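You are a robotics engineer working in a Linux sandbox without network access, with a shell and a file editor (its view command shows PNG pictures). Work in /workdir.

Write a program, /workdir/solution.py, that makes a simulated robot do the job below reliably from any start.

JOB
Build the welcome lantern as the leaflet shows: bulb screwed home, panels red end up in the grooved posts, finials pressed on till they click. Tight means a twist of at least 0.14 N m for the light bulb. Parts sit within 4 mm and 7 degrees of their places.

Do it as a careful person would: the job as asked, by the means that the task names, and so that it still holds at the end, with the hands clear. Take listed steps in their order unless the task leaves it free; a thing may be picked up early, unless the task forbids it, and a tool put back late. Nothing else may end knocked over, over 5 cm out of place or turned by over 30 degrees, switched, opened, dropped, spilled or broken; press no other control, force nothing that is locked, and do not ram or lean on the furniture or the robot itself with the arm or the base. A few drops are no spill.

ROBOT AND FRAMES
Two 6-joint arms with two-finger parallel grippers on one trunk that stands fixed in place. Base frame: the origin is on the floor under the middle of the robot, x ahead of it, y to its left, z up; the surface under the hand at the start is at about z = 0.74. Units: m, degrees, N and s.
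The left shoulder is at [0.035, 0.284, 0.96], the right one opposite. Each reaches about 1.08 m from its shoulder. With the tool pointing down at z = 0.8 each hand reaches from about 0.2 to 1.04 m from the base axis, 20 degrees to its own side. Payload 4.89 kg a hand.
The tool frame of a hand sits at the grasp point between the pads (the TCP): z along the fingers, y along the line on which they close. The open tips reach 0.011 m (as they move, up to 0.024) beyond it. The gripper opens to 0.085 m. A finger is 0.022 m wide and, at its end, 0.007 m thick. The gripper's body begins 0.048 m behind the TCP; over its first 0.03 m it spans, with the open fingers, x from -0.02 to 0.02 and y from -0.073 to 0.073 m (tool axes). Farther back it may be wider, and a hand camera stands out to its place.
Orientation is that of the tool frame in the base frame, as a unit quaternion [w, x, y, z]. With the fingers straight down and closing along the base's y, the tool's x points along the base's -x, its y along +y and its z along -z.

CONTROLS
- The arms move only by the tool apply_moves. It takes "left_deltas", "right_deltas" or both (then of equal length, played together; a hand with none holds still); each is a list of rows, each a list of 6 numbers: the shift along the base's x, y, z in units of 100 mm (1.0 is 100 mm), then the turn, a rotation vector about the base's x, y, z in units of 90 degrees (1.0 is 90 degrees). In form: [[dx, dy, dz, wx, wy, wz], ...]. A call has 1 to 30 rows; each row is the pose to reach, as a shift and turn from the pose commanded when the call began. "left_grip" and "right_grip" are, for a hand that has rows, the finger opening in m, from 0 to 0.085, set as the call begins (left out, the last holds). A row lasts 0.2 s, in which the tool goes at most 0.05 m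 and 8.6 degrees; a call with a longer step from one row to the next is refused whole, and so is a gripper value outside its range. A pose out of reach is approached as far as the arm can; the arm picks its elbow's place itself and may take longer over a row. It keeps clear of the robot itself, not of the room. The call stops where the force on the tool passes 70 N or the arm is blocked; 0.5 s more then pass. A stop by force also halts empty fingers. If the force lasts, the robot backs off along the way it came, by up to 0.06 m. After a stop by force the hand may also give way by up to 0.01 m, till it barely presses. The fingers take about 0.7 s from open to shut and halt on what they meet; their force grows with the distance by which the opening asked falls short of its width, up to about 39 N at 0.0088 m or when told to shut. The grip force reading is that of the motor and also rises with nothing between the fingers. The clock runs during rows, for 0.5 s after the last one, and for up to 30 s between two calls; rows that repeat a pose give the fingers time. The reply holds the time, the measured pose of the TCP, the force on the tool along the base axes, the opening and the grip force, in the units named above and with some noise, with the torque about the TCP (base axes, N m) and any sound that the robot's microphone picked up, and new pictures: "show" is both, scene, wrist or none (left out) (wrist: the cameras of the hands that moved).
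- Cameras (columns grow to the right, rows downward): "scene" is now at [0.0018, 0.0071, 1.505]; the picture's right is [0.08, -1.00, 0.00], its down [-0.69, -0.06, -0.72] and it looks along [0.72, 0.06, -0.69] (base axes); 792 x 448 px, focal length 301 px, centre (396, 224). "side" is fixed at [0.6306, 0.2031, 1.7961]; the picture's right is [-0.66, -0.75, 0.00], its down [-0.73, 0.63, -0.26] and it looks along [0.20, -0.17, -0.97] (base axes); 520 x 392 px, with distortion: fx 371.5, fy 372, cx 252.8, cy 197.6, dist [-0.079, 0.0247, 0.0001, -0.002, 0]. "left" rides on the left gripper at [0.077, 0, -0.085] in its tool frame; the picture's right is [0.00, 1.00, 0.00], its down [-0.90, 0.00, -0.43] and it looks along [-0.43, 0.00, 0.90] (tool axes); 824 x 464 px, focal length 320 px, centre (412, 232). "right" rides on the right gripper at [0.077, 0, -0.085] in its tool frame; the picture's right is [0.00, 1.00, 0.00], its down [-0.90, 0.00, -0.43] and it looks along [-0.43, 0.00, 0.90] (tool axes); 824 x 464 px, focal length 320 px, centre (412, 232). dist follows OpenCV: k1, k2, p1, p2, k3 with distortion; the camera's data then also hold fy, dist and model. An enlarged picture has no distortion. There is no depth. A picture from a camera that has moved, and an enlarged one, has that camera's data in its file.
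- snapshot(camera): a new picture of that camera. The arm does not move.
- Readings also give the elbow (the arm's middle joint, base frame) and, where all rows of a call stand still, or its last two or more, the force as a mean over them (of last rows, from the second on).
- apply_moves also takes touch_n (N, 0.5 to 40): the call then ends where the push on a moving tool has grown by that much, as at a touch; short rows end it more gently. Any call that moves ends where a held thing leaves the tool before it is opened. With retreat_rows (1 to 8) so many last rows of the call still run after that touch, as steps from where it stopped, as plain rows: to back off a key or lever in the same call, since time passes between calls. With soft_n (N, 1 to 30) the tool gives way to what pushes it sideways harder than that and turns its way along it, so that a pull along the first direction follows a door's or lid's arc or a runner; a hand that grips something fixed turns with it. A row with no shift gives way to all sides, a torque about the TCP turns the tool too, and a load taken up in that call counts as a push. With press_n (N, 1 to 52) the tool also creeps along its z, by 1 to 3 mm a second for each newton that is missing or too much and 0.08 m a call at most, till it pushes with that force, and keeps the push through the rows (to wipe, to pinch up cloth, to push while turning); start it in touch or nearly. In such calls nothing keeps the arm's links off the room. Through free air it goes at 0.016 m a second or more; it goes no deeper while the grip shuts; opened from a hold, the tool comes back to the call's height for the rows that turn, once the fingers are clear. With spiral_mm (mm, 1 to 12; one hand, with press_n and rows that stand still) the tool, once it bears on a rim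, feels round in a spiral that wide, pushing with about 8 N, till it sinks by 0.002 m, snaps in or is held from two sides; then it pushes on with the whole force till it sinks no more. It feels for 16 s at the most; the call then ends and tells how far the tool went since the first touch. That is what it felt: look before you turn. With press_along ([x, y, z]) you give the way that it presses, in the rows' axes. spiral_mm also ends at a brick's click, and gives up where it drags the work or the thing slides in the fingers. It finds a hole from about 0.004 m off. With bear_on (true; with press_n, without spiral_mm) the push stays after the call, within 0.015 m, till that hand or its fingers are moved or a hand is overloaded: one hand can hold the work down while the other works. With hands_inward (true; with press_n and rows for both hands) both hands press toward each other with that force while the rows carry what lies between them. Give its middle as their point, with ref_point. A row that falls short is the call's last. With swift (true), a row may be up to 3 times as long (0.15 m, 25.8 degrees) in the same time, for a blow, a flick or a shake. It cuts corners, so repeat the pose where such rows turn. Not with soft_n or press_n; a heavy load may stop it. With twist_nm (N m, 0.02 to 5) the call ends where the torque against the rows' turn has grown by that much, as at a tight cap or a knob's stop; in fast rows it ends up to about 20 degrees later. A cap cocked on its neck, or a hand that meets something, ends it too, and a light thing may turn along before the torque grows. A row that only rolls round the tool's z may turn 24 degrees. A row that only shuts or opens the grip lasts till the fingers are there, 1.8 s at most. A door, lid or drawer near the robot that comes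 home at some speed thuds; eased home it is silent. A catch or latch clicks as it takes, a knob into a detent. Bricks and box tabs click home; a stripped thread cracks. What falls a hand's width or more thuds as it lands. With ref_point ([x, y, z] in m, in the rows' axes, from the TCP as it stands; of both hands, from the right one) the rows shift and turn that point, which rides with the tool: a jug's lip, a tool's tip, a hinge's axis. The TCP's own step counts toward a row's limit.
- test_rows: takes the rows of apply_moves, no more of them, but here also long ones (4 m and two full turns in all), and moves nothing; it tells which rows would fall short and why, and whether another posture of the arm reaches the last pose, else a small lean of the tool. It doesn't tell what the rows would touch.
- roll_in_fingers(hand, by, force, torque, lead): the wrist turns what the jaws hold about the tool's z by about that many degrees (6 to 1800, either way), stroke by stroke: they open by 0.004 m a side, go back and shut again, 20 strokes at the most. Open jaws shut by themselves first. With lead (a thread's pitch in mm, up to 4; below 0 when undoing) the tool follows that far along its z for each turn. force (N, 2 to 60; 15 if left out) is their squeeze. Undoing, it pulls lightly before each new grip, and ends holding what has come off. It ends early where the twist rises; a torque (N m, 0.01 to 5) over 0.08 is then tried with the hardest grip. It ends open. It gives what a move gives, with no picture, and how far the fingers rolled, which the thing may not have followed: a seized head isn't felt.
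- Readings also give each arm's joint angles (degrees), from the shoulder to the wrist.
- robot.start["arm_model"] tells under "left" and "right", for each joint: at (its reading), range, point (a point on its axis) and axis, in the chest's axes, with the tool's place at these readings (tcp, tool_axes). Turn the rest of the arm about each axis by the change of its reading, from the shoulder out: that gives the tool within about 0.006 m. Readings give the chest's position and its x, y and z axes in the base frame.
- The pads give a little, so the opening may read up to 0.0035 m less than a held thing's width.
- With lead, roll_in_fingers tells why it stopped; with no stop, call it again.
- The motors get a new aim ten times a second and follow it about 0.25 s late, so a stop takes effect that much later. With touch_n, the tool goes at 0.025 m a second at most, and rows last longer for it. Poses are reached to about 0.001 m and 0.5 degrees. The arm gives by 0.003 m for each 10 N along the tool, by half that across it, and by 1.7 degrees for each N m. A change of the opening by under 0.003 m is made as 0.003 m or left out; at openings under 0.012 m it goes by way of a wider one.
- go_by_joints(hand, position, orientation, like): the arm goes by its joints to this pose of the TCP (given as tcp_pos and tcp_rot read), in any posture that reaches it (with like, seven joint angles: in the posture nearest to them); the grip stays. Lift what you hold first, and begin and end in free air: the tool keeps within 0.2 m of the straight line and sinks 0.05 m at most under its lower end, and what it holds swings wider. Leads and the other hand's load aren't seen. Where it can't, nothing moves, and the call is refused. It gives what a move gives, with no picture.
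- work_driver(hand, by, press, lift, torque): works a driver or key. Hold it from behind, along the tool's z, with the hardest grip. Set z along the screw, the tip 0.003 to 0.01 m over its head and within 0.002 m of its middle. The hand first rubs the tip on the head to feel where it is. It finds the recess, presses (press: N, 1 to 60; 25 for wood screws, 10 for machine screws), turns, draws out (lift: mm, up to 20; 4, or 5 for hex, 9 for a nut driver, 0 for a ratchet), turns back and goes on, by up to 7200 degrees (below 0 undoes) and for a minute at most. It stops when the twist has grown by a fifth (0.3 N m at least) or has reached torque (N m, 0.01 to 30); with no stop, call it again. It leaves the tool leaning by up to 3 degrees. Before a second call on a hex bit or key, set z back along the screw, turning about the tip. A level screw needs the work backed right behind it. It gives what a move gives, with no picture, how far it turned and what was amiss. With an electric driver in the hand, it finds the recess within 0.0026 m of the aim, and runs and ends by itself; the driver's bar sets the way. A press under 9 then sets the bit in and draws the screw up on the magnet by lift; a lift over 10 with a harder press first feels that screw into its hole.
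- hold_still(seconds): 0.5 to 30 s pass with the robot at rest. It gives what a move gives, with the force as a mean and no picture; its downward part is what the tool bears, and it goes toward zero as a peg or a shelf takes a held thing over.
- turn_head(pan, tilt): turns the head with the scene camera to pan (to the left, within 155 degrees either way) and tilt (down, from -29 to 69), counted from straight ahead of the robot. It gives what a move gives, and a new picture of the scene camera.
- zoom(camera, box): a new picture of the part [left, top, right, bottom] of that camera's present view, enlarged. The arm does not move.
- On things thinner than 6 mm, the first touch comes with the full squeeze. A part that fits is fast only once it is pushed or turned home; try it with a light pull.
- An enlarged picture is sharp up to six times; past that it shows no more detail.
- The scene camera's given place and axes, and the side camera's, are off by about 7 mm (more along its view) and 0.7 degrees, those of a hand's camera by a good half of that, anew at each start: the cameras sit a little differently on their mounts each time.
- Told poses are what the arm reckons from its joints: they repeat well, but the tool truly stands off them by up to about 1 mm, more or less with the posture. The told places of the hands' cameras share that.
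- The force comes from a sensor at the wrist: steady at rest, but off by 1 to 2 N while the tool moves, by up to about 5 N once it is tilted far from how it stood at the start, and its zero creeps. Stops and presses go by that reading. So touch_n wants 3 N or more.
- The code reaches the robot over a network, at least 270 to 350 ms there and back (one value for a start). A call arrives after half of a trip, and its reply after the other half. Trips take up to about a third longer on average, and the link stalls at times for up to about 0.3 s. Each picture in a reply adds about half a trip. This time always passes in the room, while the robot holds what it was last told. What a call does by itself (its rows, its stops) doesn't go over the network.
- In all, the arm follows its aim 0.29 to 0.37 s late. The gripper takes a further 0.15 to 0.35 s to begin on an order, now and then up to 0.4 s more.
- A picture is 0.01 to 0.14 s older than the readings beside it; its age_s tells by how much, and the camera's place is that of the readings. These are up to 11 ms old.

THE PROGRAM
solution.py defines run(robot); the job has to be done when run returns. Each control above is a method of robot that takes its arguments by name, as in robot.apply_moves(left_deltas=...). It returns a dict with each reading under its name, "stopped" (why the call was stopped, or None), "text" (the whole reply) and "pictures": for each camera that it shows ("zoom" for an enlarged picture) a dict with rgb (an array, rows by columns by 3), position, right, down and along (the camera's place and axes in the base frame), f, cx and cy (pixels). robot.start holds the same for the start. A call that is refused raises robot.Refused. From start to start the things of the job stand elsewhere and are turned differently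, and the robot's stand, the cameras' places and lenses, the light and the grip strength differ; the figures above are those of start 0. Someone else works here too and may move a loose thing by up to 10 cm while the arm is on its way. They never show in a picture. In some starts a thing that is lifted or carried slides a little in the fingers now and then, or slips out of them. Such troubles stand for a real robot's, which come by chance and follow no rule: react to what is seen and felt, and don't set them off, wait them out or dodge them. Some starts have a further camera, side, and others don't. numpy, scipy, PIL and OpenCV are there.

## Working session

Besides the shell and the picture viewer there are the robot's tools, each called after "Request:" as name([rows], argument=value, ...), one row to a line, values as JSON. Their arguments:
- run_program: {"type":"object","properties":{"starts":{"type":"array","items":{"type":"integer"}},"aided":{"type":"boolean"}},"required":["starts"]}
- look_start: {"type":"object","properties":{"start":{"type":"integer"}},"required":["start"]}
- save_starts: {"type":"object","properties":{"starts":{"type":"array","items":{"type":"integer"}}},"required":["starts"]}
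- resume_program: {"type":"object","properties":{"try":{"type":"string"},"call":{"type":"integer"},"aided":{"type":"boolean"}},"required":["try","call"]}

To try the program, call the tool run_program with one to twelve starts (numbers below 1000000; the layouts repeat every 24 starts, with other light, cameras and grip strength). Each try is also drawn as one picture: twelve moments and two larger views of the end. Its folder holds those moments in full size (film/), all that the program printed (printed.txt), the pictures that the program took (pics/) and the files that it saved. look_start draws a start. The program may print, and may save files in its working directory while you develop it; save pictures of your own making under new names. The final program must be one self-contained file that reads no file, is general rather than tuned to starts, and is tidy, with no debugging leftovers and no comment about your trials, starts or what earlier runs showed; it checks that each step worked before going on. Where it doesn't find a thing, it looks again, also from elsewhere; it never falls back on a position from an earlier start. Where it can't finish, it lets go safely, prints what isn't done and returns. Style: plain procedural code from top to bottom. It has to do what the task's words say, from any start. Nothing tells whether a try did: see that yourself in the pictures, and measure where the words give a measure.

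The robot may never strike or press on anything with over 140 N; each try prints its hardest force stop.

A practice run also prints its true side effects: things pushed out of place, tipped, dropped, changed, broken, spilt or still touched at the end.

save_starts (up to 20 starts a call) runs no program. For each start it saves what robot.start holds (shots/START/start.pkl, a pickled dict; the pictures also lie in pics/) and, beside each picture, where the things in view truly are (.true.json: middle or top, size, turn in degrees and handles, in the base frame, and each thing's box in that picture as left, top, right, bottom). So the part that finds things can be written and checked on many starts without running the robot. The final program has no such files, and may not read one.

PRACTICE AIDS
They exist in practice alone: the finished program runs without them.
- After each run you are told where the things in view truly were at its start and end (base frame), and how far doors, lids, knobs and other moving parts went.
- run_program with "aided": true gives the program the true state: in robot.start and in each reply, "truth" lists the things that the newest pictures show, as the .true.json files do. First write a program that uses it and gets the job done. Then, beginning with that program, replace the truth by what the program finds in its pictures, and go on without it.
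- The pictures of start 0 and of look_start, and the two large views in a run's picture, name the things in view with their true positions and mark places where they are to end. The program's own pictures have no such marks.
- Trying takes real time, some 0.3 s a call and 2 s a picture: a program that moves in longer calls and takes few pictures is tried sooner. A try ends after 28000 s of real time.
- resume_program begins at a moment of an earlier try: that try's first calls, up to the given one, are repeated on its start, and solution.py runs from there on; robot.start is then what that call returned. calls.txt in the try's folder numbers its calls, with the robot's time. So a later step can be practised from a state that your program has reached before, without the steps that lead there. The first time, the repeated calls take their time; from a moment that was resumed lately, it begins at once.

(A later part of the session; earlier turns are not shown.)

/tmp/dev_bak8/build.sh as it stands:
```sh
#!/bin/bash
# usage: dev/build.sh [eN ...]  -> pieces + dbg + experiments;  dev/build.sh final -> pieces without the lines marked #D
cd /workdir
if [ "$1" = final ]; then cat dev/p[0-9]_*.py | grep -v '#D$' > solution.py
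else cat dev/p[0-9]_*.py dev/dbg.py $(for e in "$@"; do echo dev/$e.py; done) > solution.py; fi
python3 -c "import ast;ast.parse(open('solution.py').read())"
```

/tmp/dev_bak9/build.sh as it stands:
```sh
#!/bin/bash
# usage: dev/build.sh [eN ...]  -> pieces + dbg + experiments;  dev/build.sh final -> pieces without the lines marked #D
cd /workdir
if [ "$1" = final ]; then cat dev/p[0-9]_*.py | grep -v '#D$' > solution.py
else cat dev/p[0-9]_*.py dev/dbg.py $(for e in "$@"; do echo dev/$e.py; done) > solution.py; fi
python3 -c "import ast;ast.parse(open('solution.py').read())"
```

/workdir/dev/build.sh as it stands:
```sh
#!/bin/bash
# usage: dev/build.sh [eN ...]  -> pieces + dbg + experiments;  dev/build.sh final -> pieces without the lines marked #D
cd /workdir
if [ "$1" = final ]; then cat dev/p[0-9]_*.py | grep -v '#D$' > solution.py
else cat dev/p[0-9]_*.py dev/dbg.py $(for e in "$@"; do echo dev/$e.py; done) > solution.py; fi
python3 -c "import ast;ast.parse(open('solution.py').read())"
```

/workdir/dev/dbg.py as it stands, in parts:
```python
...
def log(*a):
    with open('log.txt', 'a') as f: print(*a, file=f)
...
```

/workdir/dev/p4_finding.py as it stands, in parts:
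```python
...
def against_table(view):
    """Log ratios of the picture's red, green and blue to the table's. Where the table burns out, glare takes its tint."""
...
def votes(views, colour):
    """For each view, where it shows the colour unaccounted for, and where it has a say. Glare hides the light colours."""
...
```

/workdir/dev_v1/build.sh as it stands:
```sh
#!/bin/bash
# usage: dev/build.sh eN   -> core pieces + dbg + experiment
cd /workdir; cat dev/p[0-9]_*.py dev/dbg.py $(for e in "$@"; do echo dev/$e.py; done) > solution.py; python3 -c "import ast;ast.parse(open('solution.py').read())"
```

```bash
cd /workdir && cat > dev/cams.py <<'E'
import glob,cv2,numpy as np,os,json,pickle
def stats(f):
    im=cv2.imread(f)[...,::-1].astype(np.float32); g=cv2.GaussianBlur(im,(0,0),1.5)
    t=np.percentile(g.reshape(-1,3),75,axis=0); l=np.log(t+8)
    flat=(abs(g-t)<14).all(2); flat=cv2.erode(flat.astype(np.uint8),np.ones((9,9)))>0
    L=np.log(cv2.GaussianBlur(im,(0,0),.8)+8); hp=L-cv2.GaussianBlur(L,(0,0),3)
    grain=1.48*np.median(abs(hp[...,1][flat])); chroma=1.48*np.median(abs((hp[...,1]-hp[...,2])[flat]))
    y=im[290:,:,1]; m=lambda s:np.percentile(np.hypot(*np.gradient(cv2.GaussianBlur(y,(0,0),s))),99.5)
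    return [t[1],l[0]-l[1],l[1]-l[2],grain,chroma,m(.3)/m(2),np.percentile(g[...,1],4),json.load(open(f[:-4]+'.json'))['f']]
old,new={},{}
for d in sorted(glob.glob('runs/*_start*')):
    s=int(d.split('start')[1])
    for h in ('left','right'):
        if (s,h) not in old and os.path.exists(f'{d}/pics/000_{h}.png'): old[s,h]=stats(f'{d}/pics/000_{h}.png')
for d in glob.glob('shots/1???'):
    for h in ('left','right'): new[int(d[6:]),h]=stats(f'{d}/pics/000_{h}.png')
O=np.array(list(old.values())); K=list(new); N=np.array(list(new.values()))
for j,n in enumerate('level redness yellow grain chroma sharp black f'.split()):
    o=np.argsort(N[:,j]); print(n,'tried %.3f..%.3f'%(O[:,j].min(),O[:,j].max()),'| low',*['%d%s %.3f'%(K[i][0],K[i][1][0],N[i,j]) for i in o[:3]],'| high',*['%d%s %.3f'%(K[i][0],K[i][1][0],N[i,j]) for i in o[::-1][:5]])
S=sorted({k[0] for k in K})
print('both bright',sorted(((min(new[s,'left'][0],new[s,'right'][0]).round(),s) for s in S),reverse=True)[:3])
print('both grainy',sorted(((min(new[s,'left'][4],new[s,'right'][4]).round(4),s) for s in S),reverse=True)[:3])
print('both blurred',sorted(((max(new[s,'left'][5],new[s,'right'][5]).round(2),s) for s in S))[:3])
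E
python3 dev/cams.py
```

```text
level tried 150.906..254.722 | low 1034r 157.091 1060r 161.916 1038l 161.927 | high 1029l 246.589 1022r 242.132 1012l 240.396 1073r 239.407 1133l 233.994
redness tried -0.079..0.137 | low 1141l -0.077 1048l -0.066 1154l -0.059 | high 1115l 0.178 1004r 0.153 1131r 0.152 1025l 0.130 1050l 0.113
yellow tried -0.009..0.124 | low 1141l -0.028 1060r 0.003 1065r 0.004 | high 1004r 0.216 1115l 0.145 1131r 0.133 1025l 0.130 1050l 0.124
grain tried 0.001..0.008 | low 1024l 0.002 1059r 0.002 1094l 0.002 | high 1060r 0.010 1141l 0.009 1062l 0.009 1011l 0.008 1038l 0.008
chroma tried 0.000..0.007 | low 1059r 0.001 1024l 0.001 1094l 0.001 | high 1060r 0.005 1118l 0.005 1122r 0.005 1152l 0.005 1141l 0.004
sharp tried 1.843..3.862 | low 1139r 1.813 1116r 1.832 1145r 1.846 | high 1075l 3.844 1047r 3.747 1001l 3.708 1123l 3.587 1155l 3.518
black tried 6.894..30.523 | low 1145l 9.194 1075r 9.372 1073l 9.616 | high 1079l 25.526 1128r 24.098 1108r 23.648 1133l 22.468 1159r 22.069
f tried 320.400..320.400 | low 1096l 320.400 1096r 320.400 1039l 320.400 | high 1098r 320.400 1098l 320.400 1014r 320.400 1014l 320.400 1103r 320.400
both bright [(np.float32(228.0), 1024), (np.float32(223.0), 1020), (np.float32(220.0), 1086)]
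both grainy [(np.float32(0.0036), 1107), (np.float32(0.0036), 1080), (np.float32(0.0036), 1010)]
both blurred [(np.float32(2.05), 1110), (np.float32(2.05), 1128), (np.float32(2.08), 1144)]
```

```bash
cd /workdir && dev/build.sh
```

```text
(no output)
```

Request:
run_program(starts=[1004,1115,1131,1141,1060,1034,1029,1024,1139,1110,1062,1025], aided=true)

```text
start 1004: the program ran to its end; ended at 1593 s after 612 calls; force stops 0; side effects: none; picture: runs/055_start1004/film.png
truly, at the start (base frame, m): lantern base middle [0.838, 0.049, 0.768], turned 174.0 degrees; brass ring middle [0.683, -0.268, 0.747], turned -63.0 degrees; grooved post middle [0.956, 0.448, 0.828], turned -116.0 degrees; silk panel middle [0.912, -0.128, 0.809], turned 6.0 degrees; grooved post middle [0.934, 0.403, 0.828], turned -26.0 degrees; silk panel middle [0.918, -0.178, 0.809], turned 6.0 degrees; grooved post middle [0.912, 0.358, 0.828], turned -116.0 degrees; silk panel middle [0.923, -0.227, 0.809], turned 6.0 degrees; grooved post middle [0.89, 0.313, 0.828], turned 64.0 degrees; silk panel middle [0.928, -0.272, 0.809], turned 6.0 degrees; top frame middle [0.678, 0.317, 0.758], turned -86.0 degrees; light bulb middle [0.701, 0.179, 0.756], turned 83.0 degrees; brass finial middle [0.653, 0.086, 0.749], turned 127.0 degrees; brass finial middle [0.712, -0.082, 0.749], turned 40.0 degrees; brass finial middle [0.669, -0.2, 0.749], turned -28.0 degrees; brass finial middle [0.688, -0.369, 0.749], turned 114.0 degrees
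truly, at the end (base frame, m): lantern base middle [0.71, 0.0, 0.768], turned 173.0 degrees; brass ring middle [0.71, 0.0, 0.777], turned -69.0 degrees; grooved post middle [0.758, -0.062, 0.836], turned 83.0 degrees; silk panel middle [0.704, -0.054, 0.834], turned -7.0 degrees; grooved post middle [0.772, 0.047, 0.836], turned 172.0 degrees; silk panel middle [0.717, 0.055, 0.834], turned -8.0 degrees; grooved post middle [0.663, 0.062, 0.836], turned -97.0 degrees; silk panel middle [0.764, -0.008, 0.834], turned 83.0 degrees; grooved post middle [0.649, -0.047, 0.836], turned -8.0 degrees; silk panel middle [0.656, 0.007, 0.834], turned 83.0 degrees; top frame middle [0.711, 0.001, 0.904], turned -98.0 degrees; light bulb middle [0.71, 0.0, 0.815], turned 175.0 degrees; brass finial middle [0.758, -0.062, 0.921], turned 0.0 degrees; brass finial middle [0.772, 0.047, 0.921], turned 173.0 degrees; brass finial middle [0.649, -0.047, 0.921], turned -139.0 degrees; brass finial middle [0.663, 0.062, 0.921], turned -147.0 degrees
base: the finial is not where it was seen
The lantern is built.

start 1115: the program ran to its end; ended at 1588 s after 632 calls; force stops 0; side effects: none; picture: runs/055_start1115/film.png
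truly, at the start (base frame, m): lantern base middle [0.859, 0.147, 0.768], turned -151.0 degrees; brass ring middle [0.896, -0.006, 0.747], turned 103.0 degrees; grooved post middle [0.925, 0.523, 0.828], turned -107.0 degrees; silk panel middle [0.874, -0.098, 0.809], turned -4.0 degrees; grooved post middle [0.91, 0.475, 0.828], turned -17.0 degrees; silk panel middle [0.871, -0.148, 0.809], turned -4.0 degrees; grooved post middle [0.895, 0.428, 0.828], turned -107.0 degrees; silk panel middle [0.867, -0.198, 0.809], turned -4.0 degrees; grooved post middle [0.88, 0.38, 0.828], turned 73.0 degrees; silk panel middle [0.864, -0.242, 0.809], turned -4.0 degrees; top frame middle [0.708, 0.419, 0.758], turned -67.0 degrees; light bulb middle [0.669, 0.203, 0.756], turned -124.0 degrees; brass finial middle [0.606, 0.004, 0.749], turned 151.0 degrees; brass finial middle [0.715, 0.035, 0.749], turned -53.0 degrees; brass finial middle [0.705, -0.139, 0.749], turned 178.0 degrees; brass finial middle [1.006, -0.302, 0.749], turned -112.0 degrees
truly, at the end (base frame, m): lantern base middle [0.71, 0.0, 0.768], turned -153.0 degrees; brass ring middle [0.709, 0.0, 0.777], turned 80.0 degrees; grooved post middle [0.784, -0.023, 0.836], turned 118.0 degrees; silk panel middle [0.758, 0.026, 0.834], turned 117.0 degrees; grooved post middle [0.636, 0.024, 0.836], turned -63.0 degrees; silk panel middle [0.684, 0.049, 0.834], turned 27.0 degrees; grooved post middle [0.733, 0.075, 0.836], turned -153.0 degrees; silk panel middle [0.734, -0.048, 0.834], turned 27.0 degrees; grooved post middle [0.686, -0.074, 0.836], turned 28.0 degrees; silk panel middle [0.661, -0.025, 0.834], turned -63.0 degrees; top frame middle [0.71, 0.001, 0.904], turned -153.0 degrees; light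 bulb middle [0.71, 0.0, 0.815], turned -180.0 degrees; brass finial middle [0.733, 0.075, 0.921], turned 148.0 degrees; brass finial middle [0.636, 0.024, 0.921], turned 149.0 degrees; brass finial middle [0.784, -0.023, 0.921], turned -167.0 degrees; brass finial middle [0.686, -0.073, 0.921], turned -52.0 degrees
The lantern is built.

start 1131: the program ran to its end; ended at 1680 s after 642 calls; force stops 0; side effects: none; picture: runs/055_start1131/film.png
truly, at the start (base frame, m): lantern base middle [0.839, 0.019, 0.768], turned 170.0 degrees; brass ring middle [0.706, -0.079, 0.747], turned -104.0 degrees; grooved post middle [0.878, 0.36, 0.828], turned -87.0 degrees; silk panel middle [0.93, -0.25, 0.809], turned 8.0 degrees; grooved post middle [0.881, 0.31, 0.828], turned 3.0 degrees; silk panel middle [0.937, -0.299, 0.809], turned 8.0 degrees; grooved post middle [0.884, 0.26, 0.828], turned -87.0 degrees; silk panel middle [0.944, -0.349, 0.809], turned 8.0 degrees; grooved post middle [0.886, 0.211, 0.828], turned 93.0 degrees; silk panel middle [0.95, -0.393, 0.809], turned 8.0 degrees; top frame middle [0.724, 0.235, 0.758], turned -104.0 degrees; light bulb middle [0.966, 0.157, 0.756], turned -159.0 degrees; brass finial middle [0.868, -0.123, 0.749], turned 61.0 degrees; brass finial middle [0.998, -0.129, 0.749], turned 3.0 degrees; brass finial middle [0.696, -0.213, 0.752], turned -90.0 degrees; brass finial middle [0.67, -0.395, 0.749], turned -37.0 degrees
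truly, at the end (base frame, m): lantern base middle [0.71, 0.0, 0.768], turned 169.0 degrees; brass ring middle [0.71, 0.0, 0.777], turned -56.0 degrees; grooved post middle [0.645, -0.043, 0.836], turned -12.0 degrees; silk panel middle [0.699, -0.054, 0.834], turned -12.0 degrees; grooved post middle [0.774, 0.043, 0.836], turned 168.0 degrees; silk panel middle [0.763, -0.011, 0.834], turned 78.0 degrees; grooved post middle [0.753, -0.065, 0.836], turned 79.0 degrees; silk panel middle [0.721, 0.053, 0.834], turned -11.0 degrees; grooved post middle [0.667, 0.065, 0.836], turned -101.0 degrees; silk panel middle [0.655, 0.01, 0.834], turned 79.0 degrees; top frame middle [0.71, -0.001, 0.904], turned -101.0 degrees; light bulb middle [0.71, 0.0, 0.815], turned 67.0 degrees; brass finial middle [0.645, -0.043, 0.921], turned -145.0 degrees; brass finial middle [0.753, -0.065, 0.921], turned -58.0 degrees; brass finial middle [0.667, 0.065, 0.921], turned -65.0 degrees; brass finial middle [0.774, 0.043, 0.921], turned -161.0 degrees
base: the ring slipped out of the fingers
The lantern is built.

start 1141: the program ran to its end; ended at 1790 s after 669 calls; force stops 0; side effects: none; picture: runs/055_start1141/film.png
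truly, at the start (base frame, m): lantern base middle [0.881, 0.086, 0.768], turned -10.0 degrees; brass ring middle [0.689, -0.043, 0.747], turned -151.0 degrees; grooved post middle [0.951, 0.499, 0.828], turned -98.0 degrees; silk panel middle [0.911, -0.125, 0.809], turned 8.0 degrees; grooved post middle [0.945, 0.45, 0.828], turned -8.0 degrees; silk panel middle [0.919, -0.175, 0.809], turned 8.0 degrees; grooved post middle [0.938, 0.4, 0.828], turned -98.0 degrees; silk panel middle [0.926, -0.224, 0.809], turned 8.0 degrees; grooved post middle [0.931, 0.351, 0.828], turned 82.0 degrees; silk panel middle [0.932, -0.268, 0.809], turned 8.0 degrees; top frame middle [0.703, 0.332, 0.758], turned -78.0 degrees; light bulb middle [0.975, 0.26, 0.756], turned 60.0 degrees; brass finial middle [0.672, 0.142, 0.749], turned -116.0 degrees; brass finial middle [1.005, -0.013, 0.749], turned -122.0 degrees; brass finial middle [0.751, -0.214, 0.749], turned -10.0 degrees; brass finial middle [0.862, -0.37, 0.749], turned -99.0 degrees
truly, at the end (base frame, m): lantern base middle [0.71, -0.001, 0.768], turned -18.0 degrees; brass ring middle [0.71, 0.0, 0.777], turned -168.0 degrees; grooved post middle [0.674, 0.068, 0.836], turned -108.0 degrees; silk panel middle [0.694, -0.052, 0.834], turned -17.0 degrees; grooved post middle [0.641, -0.036, 0.836], turned -17.0 degrees; silk panel middle [0.726, 0.052, 0.834], turned -17.0 degrees; grooved post middle [0.778, 0.035, 0.836], turned 162.0 degrees; silk panel middle [0.762, -0.017, 0.834], turned 73.0 degrees; grooved post middle [0.746, -0.069, 0.836], turned 72.0 degrees; silk panel middle [0.658, 0.016, 0.834], turned 73.0 degrees; top frame middle [0.71, 0.0, 0.904], turned -108.0 degrees; light bulb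 middle [0.71, -0.001, 0.815], turned 36.0 degrees; brass finial middle [0.778, 0.035, 0.921], turned 101.0 degrees; brass finial middle [0.642, -0.036, 0.921], turned 178.0 degrees; brass finial middle [0.746, -0.069, 0.921], turned -163.0 degrees; brass finial middle [0.674, 0.068, 0.921], turned -154.0 degrees
finial 4: the finial slipped out of the fingers
The lantern is built.

start 1060: the program ran to its end; ended at 1572 s after 616 calls; force stops 0; side effects: none; picture: runs/055_start1060/film.png
truly, at the start (base frame, m): lantern base middle [0.814, -0.089, 0.768], turned -73.0 degrees; brass ring middle [0.677, -0.294, 0.747], turned 33.0 degrees; grooved post middle [0.862, 0.286, 0.828], turned -90.0 degrees; silk panel middle [0.943, -0.307, 0.809], turned -22.0 degrees; grooved post middle [0.862, 0.236, 0.828], turned 0.0 degrees; silk panel middle [0.924, -0.354, 0.809], turned -22.0 degrees; grooved post middle [0.862, 0.186, 0.828], turned -90.0 degrees; silk panel middle [0.905, -0.4, 0.809], turned -22.0 degrees; grooved post middle [0.862, 0.136, 0.828], turned 90.0 degrees; silk panel middle [0.888, -0.441, 0.809], turned -22.0 degrees; top frame middle [0.672, 0.142, 0.758], turned -95.0 degrees; light bulb middle [0.981, 0.132, 0.756], turned -16.0 degrees; brass finial middle [0.745, -0.231, 0.749], turned -61.0 degrees; brass finial middle [0.666, -0.068, 0.749], turned -42.0 degrees; brass finial middle [0.69, -0.236, 0.752], turned -91.0 degrees; brass finial middle [0.632, -0.448, 0.749], turned 174.0 degrees
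truly, at the end (base frame, m): lantern base middle [0.71, -0.06, 0.768], turned -75.0 degrees; brass ring middle [0.71, -0.059, 0.777], turned 14.0 degrees; grooved post middle [0.643, -0.021, 0.836], turned -75.0 degrees; silk panel middle [0.764, -0.045, 0.834], turned 105.0 degrees; grooved post middle [0.749, 0.007, 0.836], turned -166.0 degrees; silk panel middle [0.725, -0.112, 0.834], turned 15.0 degrees; grooved post middle [0.778, -0.098, 0.836], turned 105.0 degrees; silk panel middle [0.657, -0.074, 0.834], turned 105.0 degrees; grooved post middle [0.672, -0.127, 0.836], turned 15.0 degrees; silk panel middle [0.696, -0.006, 0.834], turned 15.0 degrees; top frame middle [0.71, -0.059, 0.904], turned -75.0 degrees; light bulb middle [0.71, -0.06, 0.815], turned 143.0 degrees; brass finial middle [0.672, -0.127, 0.921], turned -133.0 degrees; brass finial middle [0.643, -0.021, 0.921], turned -2.0 degrees; brass finial middle [0.749, 0.007, 0.921], turned -67.0 degrees; brass finial middle [0.777, -0.098, 0.921], turned -166.0 degrees
The lantern is built.

start 1034: the program ran to its end; ended at 2170 s after 822 calls; force stops 0; side effects: none; picture: runs/055_start1034/film.png
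truly, at the start (base frame, m): lantern base middle [0.849, 0.062, 0.768], turned -171.0 degrees; brass ring middle [0.825, 0.29, 0.747], turned 91.0 degrees; grooved post middle [0.926, 0.452, 0.828], turned -93.0 degrees; silk panel middle [0.853, -0.148, 0.809], turned 1.0 degrees; grooved post middle [0.923, 0.402, 0.828], turned -3.0 degrees; silk panel middle [0.855, -0.198, 0.809], turned 1.0 degrees; grooved post middle [0.921, 0.352, 0.828], turned -93.0 degrees; silk panel middle [0.856, -0.248, 0.809], turned 1.0 degrees; grooved post middle [0.918, 0.302, 0.828], turned 87.0 degrees; silk panel middle [0.857, -0.293, 0.809], turned 1.0 degrees; top frame middle [0.703, 0.362, 0.758], turned -87.0 degrees; light bulb middle [0.755, 0.238, 0.756], turned 44.0 degrees; brass finial middle [0.789, -0.076, 0.749], turned 0.0 degrees; brass finial middle [0.97, -0.059, 0.749], turned 3.0 degrees; brass finial middle [0.667, -0.207, 0.752], turned -73.0 degrees; brass finial middle [0.752, -0.222, 0.749], turned 58.0 degrees
truly, at the end (base frame, m): lantern base middle [0.711, 0.0, 0.768], turned 175.0 degrees; brass ring middle [0.71, 0.0, 0.777], turned 56.0 degrees; grooved post middle [0.651, -0.05, 0.836], turned -5.0 degrees; silk panel middle [0.707, -0.055, 0.834], turned -5.0 degrees; grooved post middle [0.66, 0.06, 0.836], turned -94.0 degrees; silk panel middle [0.655, 0.004, 0.834], turned 85.0 degrees; grooved post middle [0.77, 0.05, 0.836], turned 174.0 degrees; silk panel middle [0.765, -0.005, 0.834], turned 85.0 degrees; grooved post middle [0.761, -0.059, 0.836], turned 85.0 degrees; silk panel middle [0.715, 0.055, 0.834], turned -5.0 degrees; top frame middle [0.71, 0.001, 0.904], turned -94.0 degrees; light bulb middle [0.711, 0.0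, 0.815], turned 143.0 degrees; brass finial middle [0.761, -0.059, 0.921], turned 178.0 degrees; brass finial middle [0.651, -0.05, 0.921], turned -112.0 degrees; brass finial middle [0.66, 0.06, 0.921], turned -43.0 degrees; brass finial middle [0.77, 0.05, 0.921], turned 172.0 degrees
post 3: the post slipped out of the fingers
frame: the frame slipped out of the fingers
finial 3: the finial slipped out of the fingers
finial 4: the finial slipped out of the fingers
finial 4: the finial slipped out of the fingers
The lantern is built.

start 1029: the program ran to its end; ended at 1585 s after 619 calls; force stops 0; side effects: none; picture: runs/055_start1029/film.png
truly, at the start (base frame, m): lantern base middle [0.858, 0.078, 0.768], turned 174.0 degrees; brass ring middle [0.716, 0.032, 0.747], turned -93.0 degrees; grooved post middle [0.959, 0.408, 0.828], turned -103.0 degrees; silk panel middle [0.915, -0.144, 0.809], turned 10.0 degrees; grooved post middle [0.947, 0.359, 0.828], turned -13.0 degrees; silk panel middle [0.923, -0.193, 0.809], turned 10.0 degrees; grooved post middle [0.936, 0.311, 0.828], turned -103.0 degrees; silk panel middle [0.932, -0.243, 0.809], turned 10.0 degrees; grooved post middle [0.925, 0.262, 0.828], turned 77.0 degrees; silk panel middle [0.939, -0.286, 0.809], turned 10.0 degrees; top frame middle [0.706, 0.301, 0.758], turned -96.0 degrees; light bulb middle [0.73, 0.161, 0.756], turned 69.0 degrees; brass finial middle [0.815, -0.089, 0.749], turned 33.0 degrees; brass finial middle [0.652, 0.0, 0.749], turned 7.0 degrees; brass finial middle [0.703, -0.161, 0.749], turned 83.0 degrees; brass finial middle [0.767, -0.336, 0.749], turned -3.0 degrees
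truly, at the end (base frame, m): lantern base middle [0.71, 0.0, 0.768], turned 172.0 degrees; brass ring middle [0.71, 0.001, 0.777], turned -98.0 degrees; grooved post middle [0.757, -0.061, 0.836], turned 82.0 degrees; silk panel middle [0.702, -0.054, 0.834], turned -7.0 degrees; grooved post middle [0.662, 0.062, 0.836], turned -98.0 degrees; silk panel middle [0.717, 0.055, 0.834], turned -7.0 degrees; grooved post middle [0.771, 0.048, 0.836], turned 172.0 degrees; silk panel middle [0.656, 0.008, 0.834], turned 83.0 degrees; grooved post middle [0.648, -0.047, 0.836], turned -7.0 degrees; silk panel middle [0.763, -0.006, 0.834], turned 83.0 degrees; top frame middle [0.71, 0.0, 0.904], turned -97.0 degrees; light bulb middle [0.71, 0.0, 0.815], turned 155.0 degrees; brass finial middle [0.648, -0.047, 0.921], turned 8.0 degrees; brass finial middle [0.662, 0.062, 0.921], turned 41.0 degrees; brass finial middle [0.771, 0.048, 0.921], turned -160.0 degrees; brass finial middle [0.757, -0.061, 0.921], turned -53.0 degrees
The lantern is built.

start 1024: the program ran to its end; ended at 1649 s after 654 calls; force stops 0; side effects: none; picture: runs/055_start1024/film.png
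truly, at the start (base frame, m): lantern base middle [0.782, 0.05, 0.768], turned -115.0 degrees; brass ring middle [0.697, -0.107, 0.747], turned 103.0 degrees; grooved post middle [0.936, 0.435, 0.828], turned -84.0 degrees; silk panel middle [0.926, -0.154, 0.809], turned -25.0 degrees; grooved post middle [0.941, 0.385, 0.828], turned 6.0 degrees; silk panel middle [0.905, -0.2, 0.809], turned -25.0 degrees; grooved post middle [0.947, 0.335, 0.828], turned -84.0 degrees; silk panel middle [0.885, -0.245, 0.809], turned -25.0 degrees; grooved post middle [0.952, 0.286, 0.828], turned 96.0 degrees; silk panel middle [0.866, -0.286, 0.809], turned -25.0 degrees; top frame middle [0.799, 0.282, 0.758], turned -94.0 degrees; light bulb middle [0.947, 0.031, 0.756], turned 113.0 degrees; brass finial middle [0.599, 0.102, 0.749], turned -146.0 degrees; brass finial middle [0.631, -0.014, 0.749], turned -2.0 degrees; brass finial middle [0.621, -0.247, 0.752], turned -107.0 degrees; brass finial middle [0.685, -0.219, 0.749], turned 9.0 degrees
truly, at the end (base frame, m): lantern base middle [0.709, 0.0, 0.768], turned -120.0 degrees; brass ring middle [0.71, 0.0, 0.777], turned 58.0 degrees; grooved post middle [0.634, -0.019, 0.836], turned -31.0 degrees; silk panel middle [0.662, 0.028, 0.834], turned 60.0 degrees; grooved post middle [0.689, 0.076, 0.836], turned -121.0 degrees; silk panel middle [0.757, -0.027, 0.834], turned 60.0 degrees; grooved post middle [0.784, 0.02, 0.836], turned 151.0 degrees; silk panel middle [0.682, -0.048, 0.834], turned -31.0 degrees; grooved post middle [0.729, -0.075, 0.836], turned 59.0 degrees; silk panel middle [0.738, 0.048, 0.834], turned -31.0 degrees; top frame middle [0.71, 0.001, 0.904], turned -121.0 degrees; light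 bulb middle [0.709, 0.0, 0.815], turned 7.0 degrees; brass finial middle [0.634, -0.019, 0.921], turned 43.0 degrees; brass finial middle [0.729, -0.075, 0.921], turned -16.0 degrees; brass finial middle [0.784, 0.02, 0.921], turned -81.0 degrees; brass finial middle [0.689, 0.076, 0.921], turned -43.0 degrees
The lantern is built.

start 1139: the program ran to its end; ended at 1715 s after 668 calls; force stops 0; side effects: none; picture: runs/055_start1139/film.png
truly, at the start (base frame, m): lantern base middle [0.859, 0.147, 0.768], turned -151.0 degrees; brass ring middle [0.896, -0.006, 0.747], turned 103.0 degrees; grooved post middle [0.925, 0.523, 0.828], turned -107.0 degrees; silk panel middle [0.874, -0.099, 0.809], turned -4.0 degrees; grooved post middle [0.91, 0.475, 0.828], turned -17.0 degrees; silk panel middle [0.87, -0.148, 0.809], turned -4.0 degrees; grooved post middle [0.895, 0.427, 0.828], turned -107.0 degrees; silk panel middle [0.867, -0.198, 0.809], turned -4.0 degrees; grooved post middle [0.88, 0.38, 0.828], turned 73.0 degrees; silk panel middle [0.864, -0.243, 0.809], turned -4.0 degrees; top frame middle [0.708, 0.419, 0.758], turned -67.0 degrees; light bulb middle [0.669, 0.203, 0.756], turned -124.0 degrees; brass finial middle [0.606, 0.003, 0.749], turned 151.0 degrees; brass finial middle [0.715, 0.035, 0.749], turned -53.0 degrees; brass finial middle [0.705, -0.14, 0.749], turned 178.0 degrees; brass finial middle [1.006, -0.302, 0.749], turned -112.0 degrees
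truly, at the end (base frame, m): lantern base middle [0.71, 0.001, 0.768], turned -150.0 degrees; brass ring middle [0.71, 0.0, 0.777], turned 85.0 degrees; grooved post middle [0.635, 0.021, 0.836], turned -60.0 degrees; silk panel middle [0.662, -0.027, 0.834], turned -60.0 degrees; grooved post middle [0.731, 0.075, 0.836], turned -150.0 degrees; silk panel middle [0.683, 0.048, 0.834], turned 30.0 degrees; grooved post middle [0.785, -0.02, 0.836], turned 120.0 degrees; silk panel middle [0.758, 0.027, 0.834], turned -60.0 degrees; grooved post middle [0.69, -0.074, 0.836], turned 30.0 degrees; silk panel middle [0.737, -0.046, 0.834], turned 30.0 degrees; top frame middle [0.711, 0.001, 0.904], turned -150.0 degrees; light bulb middle [0.71, 0.001, 0.815], turned -180.0 degrees; brass finial middle [0.69, -0.074, 0.921], turned 162.0 degrees; brass finial middle [0.731, 0.075, 0.921], turned 28.0 degrees; brass finial middle [0.635, 0.021, 0.921], turned -154.0 degrees; brass finial middle [0.785, -0.02, 0.921], turned -95.0 degrees
base: the base slipped out of the fingers
The lantern is built.

start 1110: the program ran to its end; ended at 1673 s after 654 calls; force stops 0; side effects: none; picture: runs/055_start1110/film.png
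truly, at the start (base frame, m): lantern base middle [0.893, -0.014, 0.768], turned 148.0 degrees; brass ring middle [0.734, -0.095, 0.747], turned -12.0 degrees; grooved post middle [0.908, 0.452, 0.828], turned -96.0 degrees; silk panel middle [0.944, -0.213, 0.809], turned -40.0 degrees; grooved post middle [0.903, 0.402, 0.828], turned -6.0 degrees; silk panel middle [0.912, -0.251, 0.809], turned -40.0 degrees; grooved post middle [0.898, 0.353, 0.828], turned -96.0 degrees; silk panel middle [0.88, -0.29, 0.809], turned -40.0 degrees; grooved post middle [0.892, 0.303, 0.828], turned 84.0 degrees; silk panel middle [0.851, -0.324, 0.809], turned -40.0 degrees; top frame middle [0.725, 0.21, 0.758], turned -88.0 degrees; light bulb middle [0.956, 0.275, 0.762], turned 15.0 degrees; brass finial middle [0.702, 0.053, 0.749], turned 68.0 degrees; brass finial middle [0.611, -0.005, 0.749], turned -63.0 degrees; brass finial middle [0.642, -0.249, 0.752], turned -62.0 degrees; brass finial middle [0.712, -0.396, 0.749], turned -155.0 degrees
truly, at the end (base frame, m): lantern base middle [0.709, -0.001, 0.768], turned 147.0 degrees; brass ring middle [0.709, -0.001, 0.777], turned 10.0 degrees; grooved post middle [0.726, -0.076, 0.836], turned 56.0 degrees; silk panel middle [0.755, -0.03, 0.834], turned 57.0 degrees; grooved post middle [0.693, 0.075, 0.836], turned -123.0 degrees; silk panel middle [0.739, 0.046, 0.834], turned -33.0 degrees; grooved post middle [0.786, 0.016, 0.836], turned 147.0 degrees; silk panel middle [0.663, 0.029, 0.834], turned 58.0 degrees; grooved post middle [0.633, -0.017, 0.836], turned -31.0 degrees; silk panel middle [0.68, -0.046, 0.834], turned -33.0 degrees; top frame middle [0.709, 0.0, 0.904], turned -122.0 degrees;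 light bulb middle [0.709, -0.001, 0.815], turned 155.0 degrees; brass finial middle [0.633, -0.017, 0.921], turned -1.0 degrees; brass finial middle [0.693, 0.075, 0.921], turned 134.0 degrees; brass finial middle [0.726, -0.076, 0.921], turned -49.0 degrees; brass finial middle [0.786, 0.016, 0.921], turned -158.0 degrees
The lantern is built.

start 1062: the program did not end by itself; ended at 47 s after 15 calls; force stops 0; side effects: none; picture: runs/055_start1062/film.png
truly, at the start (base frame, m): lantern base middle [0.893, -0.014, 0.768], turned 148.0 degrees; brass ring middle [0.734, -0.095, 0.747], turned -12.0 degrees; grooved post middle [0.908, 0.452, 0.828], turned -96.0 degrees; silk panel middle [0.944, -0.213, 0.809], turned -40.0 degrees; grooved post middle [0.903, 0.402, 0.828], turned -6.0 degrees; silk panel middle [0.912, -0.252, 0.809], turned -40.0 degrees; grooved post middle [0.898, 0.352, 0.828], turned -96.0 degrees; silk panel middle [0.88, -0.29, 0.809], turned -40.0 degrees; grooved post middle [0.892, 0.302, 0.828], turned 84.0 degrees; silk panel middle [0.851, -0.324, 0.809], turned -40.0 degrees; top frame middle [0.725, 0.209, 0.758], turned -88.0 degrees; light bulb middle [0.956, 0.275, 0.762], turned 15.0 degrees; brass finial middle [0.702, 0.053, 0.749], turned 68.0 degrees; brass finial middle [0.611, -0.006, 0.749], turned -63.0 degrees; brass finial middle [0.642, -0.249, 0.752], turned -62.0 degrees; brass finial middle [0.712, -0.397, 0.749], turned -155.0 degrees
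truly, at the end (base frame, m): lantern base middle [0.893, -0.014, 0.768], turned 148.0 degrees; brass ring middle [0.734, -0.095, 0.747], turned -12.0 degrees; grooved post middle [0.908, 0.452, 0.828], turned -96.0 degrees; silk panel middle [0.944, -0.213, 0.809], turned -40.0 degrees; grooved post middle [0.903, 0.402, 0.828], turned -6.0 degrees; silk panel middle [0.912, -0.252, 0.809], turned -40.0 degrees; grooved post middle [0.898, 0.352, 0.828], turned -96.0 degrees; silk panel middle [0.88, -0.29, 0.809], turned -40.0 degrees; grooved post middle [0.892, 0.302, 0.828], turned 84.0 degrees; silk panel middle [0.851, -0.324, 0.809], turned -40.0 degrees; top frame middle [0.725, 0.209, 0.758], turned -88.0 degrees; light bulb middle [0.956, 0.275, 0.762], turned 15.0 degrees; brass finial middle [0.702, 0.053, 0.749], turned 68.0 degrees; brass finial middle [0.611, -0.006, 0.749], turned -63.0 degrees; brass finial middle [0.642, -0.249, 0.752], turned -62.0 degrees; brass finial middle [0.712, -0.397, 0.749], turned -155.0 degrees

start 1025: the program ran to its end; ended at 1806 s after 679 calls; force stops 0; side effects: none; picture: runs/055_start1025/film.png
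truly, at the start (base frame, m): lantern base middle [0.822, 0.046, 0.768], turned 86.0 degrees; brass ring middle [0.654, -0.076, 0.747], turned -93.0 degrees; grooved post middle [0.874, 0.377, 0.828], turned -85.0 degrees; silk panel middle [0.926, -0.155, 0.809], turned -4.0 degrees; grooved post middle [0.878, 0.327, 0.828], turned 5.0 degrees; silk panel middle [0.923, -0.205, 0.809], turned -4.0 degrees; grooved post middle [0.882, 0.278, 0.828], turned -85.0 degrees; silk panel middle [0.92, -0.255, 0.809], turned -4.0 degrees; grooved post middle [0.886, 0.228, 0.828], turned 95.0 degrees; silk panel middle [0.917, -0.299, 0.809], turned -4.0 degrees; top frame middle [0.689, 0.281, 0.758], turned -111.0 degrees; light bulb middle [0.985, 0.118, 0.756], turned -86.0 degrees; brass finial middle [0.699, -0.011, 0.749], turned -43.0 degrees; brass finial middle [0.932, -0.064, 0.749], turned 33.0 degrees; brass finial middle [0.783, -0.214, 0.749], turned 13.0 degrees; brass finial middle [0.813, -0.315, 0.749], turned -154.0 degrees
truly, at the end (base frame, m): lantern base middle [0.711, 0.0, 0.768], turned 97.0 degrees; brass ring middle [0.71, 0.001, 0.777], turned -87.0 degrees; grooved post middle [0.649, 0.048, 0.836], turned -83.0 degrees; silk panel middle [0.717, -0.054, 0.834], turned 7.0 degrees; grooved post middle [0.758, 0.061, 0.836], turned -173.0 degrees; silk panel middle [0.703, 0.055, 0.834], turned 7.0 degrees; grooved post middle [0.772, -0.048, 0.836], turned 97.0 degrees; silk panel middle [0.764, 0.007, 0.834], turned 97.0 degrees; grooved post middle [0.663, -0.062, 0.836], turned 8.0 degrees; silk panel middle [0.655, -0.006, 0.834], turned 97.0 degrees; top frame middle [0.711, 0.0, 0.904], turned -83.0 degrees; light bulb middle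 [0.711, 0.0, 0.815], turned 160.0 degrees; brass finial middle [0.772, -0.048, 0.921], turned -39.0 degrees; brass finial middle [0.758, 0.061, 0.921], turned -159.0 degrees; brass finial middle [0.663, -0.062, 0.921], turned -23.0 degrees; brass finial middle [0.649, 0.048, 0.921], turned -156.0 degrees
ring: the left hand did not arrive: stopped in row 19 (right hand): the held thing left the tool; the commanded pose is now the measured one
post 2: the post slipped out of the fingers
The lantern is built.
```

```bash
cd /workdir && ls -la --time-style=full-iso runs/055_start1062 runs/055_start1062/pics | cut -c24-; cat runs/055_start1062/printed.txt; cat runs/055_start1062/log.txt; cut -c1-200 runs/055_start1062/calls.txt; for d in runs/055_*; do echo $d $(stat -c %y $d/solution.py | cut -c12-19) $(stat -c %y $d/film.png | cut -c12-19); done; free -m; dmesg 2>/dev/null | tail -8
```

```text
ent    4096 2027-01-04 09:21:13.562489658 +0000 .
ent   12288 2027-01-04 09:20:27.630487721 +0000 ..
ent     300 1970-01-01 00:00:00.000000000 +0000 calls.txt
ent    4096 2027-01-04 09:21:13.454489653 +0000 film
ent 1285029 1970-01-01 00:00:00.000000000 +0000 film.png
ent      17 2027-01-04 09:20:25.694694568 +0000 log.txt
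ent    4096 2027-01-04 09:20:53.450773321 +0000 pics
ent       0 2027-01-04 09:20:25.147392437 +0000 printed.txt
ent  118958 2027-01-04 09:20:24.825448896 +0000 solution.py
ent  592351 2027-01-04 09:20:30.756914229 +0000 v001_survey.pkl
ent  615444 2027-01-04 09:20:35.067778472 +0000 v002_survey.pkl
ent  603829 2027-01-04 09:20:39.194488208 +0000 v003_survey.pkl
ent  555564 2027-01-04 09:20:45.054319945 +0000 v004_survey.pkl
ent  584069 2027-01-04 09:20:49.447060847 +0000 v005_survey.pkl
ent  574711 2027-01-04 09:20:53.612975267 +0000 v006_survey.pkl

:

t   4096 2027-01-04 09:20:53.450773321 +0000 .
t   4096 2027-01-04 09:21:13.562489658 +0000 ..
t    196 1970-01-01 00:00:00.000000000 +0000 000_left.json
t 575207 1970-01-01 00:00:00.000000000 +0000 000_left.png
t    197 1970-01-01 00:00:00.000000000 +0000 000_right.json
t 557973 1970-01-01 00:00:00.000000000 +0000 000_right.png
t    198 1970-01-01 00:00:00.000000000 +0000 000_scene.json
t 478373 1970-01-01 00:00:00.000000000 +0000 000_scene.png
t    276 1970-01-01 00:00:00.000000000 +0000 000_side.json
t 296708 1970-01-01 00:00:00.000000000 +0000 000_side.png
t    196 1970-01-01 00:00:00.000000000 +0000 004_left.json
t 594775 1970-01-01 00:00:00.000000000 +0000 004_left.png
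t    199 1970-01-01 00:00:00.000000000 +0000 007_left.json
t 624599 1970-01-01 00:00:00.000000000 +0000 007_left.png
t    193 1970-01-01 00:00:00.000000000 +0000 010_left.json
t 608443 1970-01-01 00:00:00.000000000 +0000 010_left.png
t    197 1970-01-01 00:00:00.000000000 +0000 014_right.json
t 555888 1970-01-01 00:00:00.000000000 +0000 014_right.png
t    202 1970-01-01 00:00:00.000000000 +0000 017_right.json
t 575698 1970-01-01 00:00:00.000000000 +0000 017_right.png
t    195 1970-01-01 00:00:00.000000000 +0000 020_right.json
t 570229 1970-01-01 00:00:00.000000000 +0000 020_right.png
===== survey 0.0
1 3.5 s apply_moves
2 7.2 s apply_moves
3 7.5 s snapshot
4 13.5 s apply_moves
5 13.8 s snapshot
6 19.8 s apply_moves
7 20.1 s snapshot
8 25.4 s apply_moves
9 29.0 s apply_moves
10 29.3 s snapshot
11 35.2 s apply_moves
12 35.5 s snapshot
13 41.5 s apply_moves
14 41.8 s snapshot
15 47.1 s apply_moves
runs/055_start1004 09:19:56 00:00:00
runs/055_start1024 09:20:27 00:00:00
runs/055_start1025 09:20:11 00:00:00
runs/055_start1029 09:19:56 00:00:00
runs/055_start1034 09:20:11 00:00:00
runs/055_start1060 09:20:27 00:00:00
runs/055_start1062 09:20:24 00:00:00
runs/055_start1110 09:20:10 00:00:00
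runs/055_start1115 09:20:09 00:00:00
runs/055_start1131 09:20:26 00:00:00
runs/055_start1139 09:19:55 00:00:00
runs/055_start1141 09:19:55 00:00:00
               total        used        free      shared  buff/cache   available
Mem:            3984         420        3517          13         339        3564
Swap:              0           0           0
```

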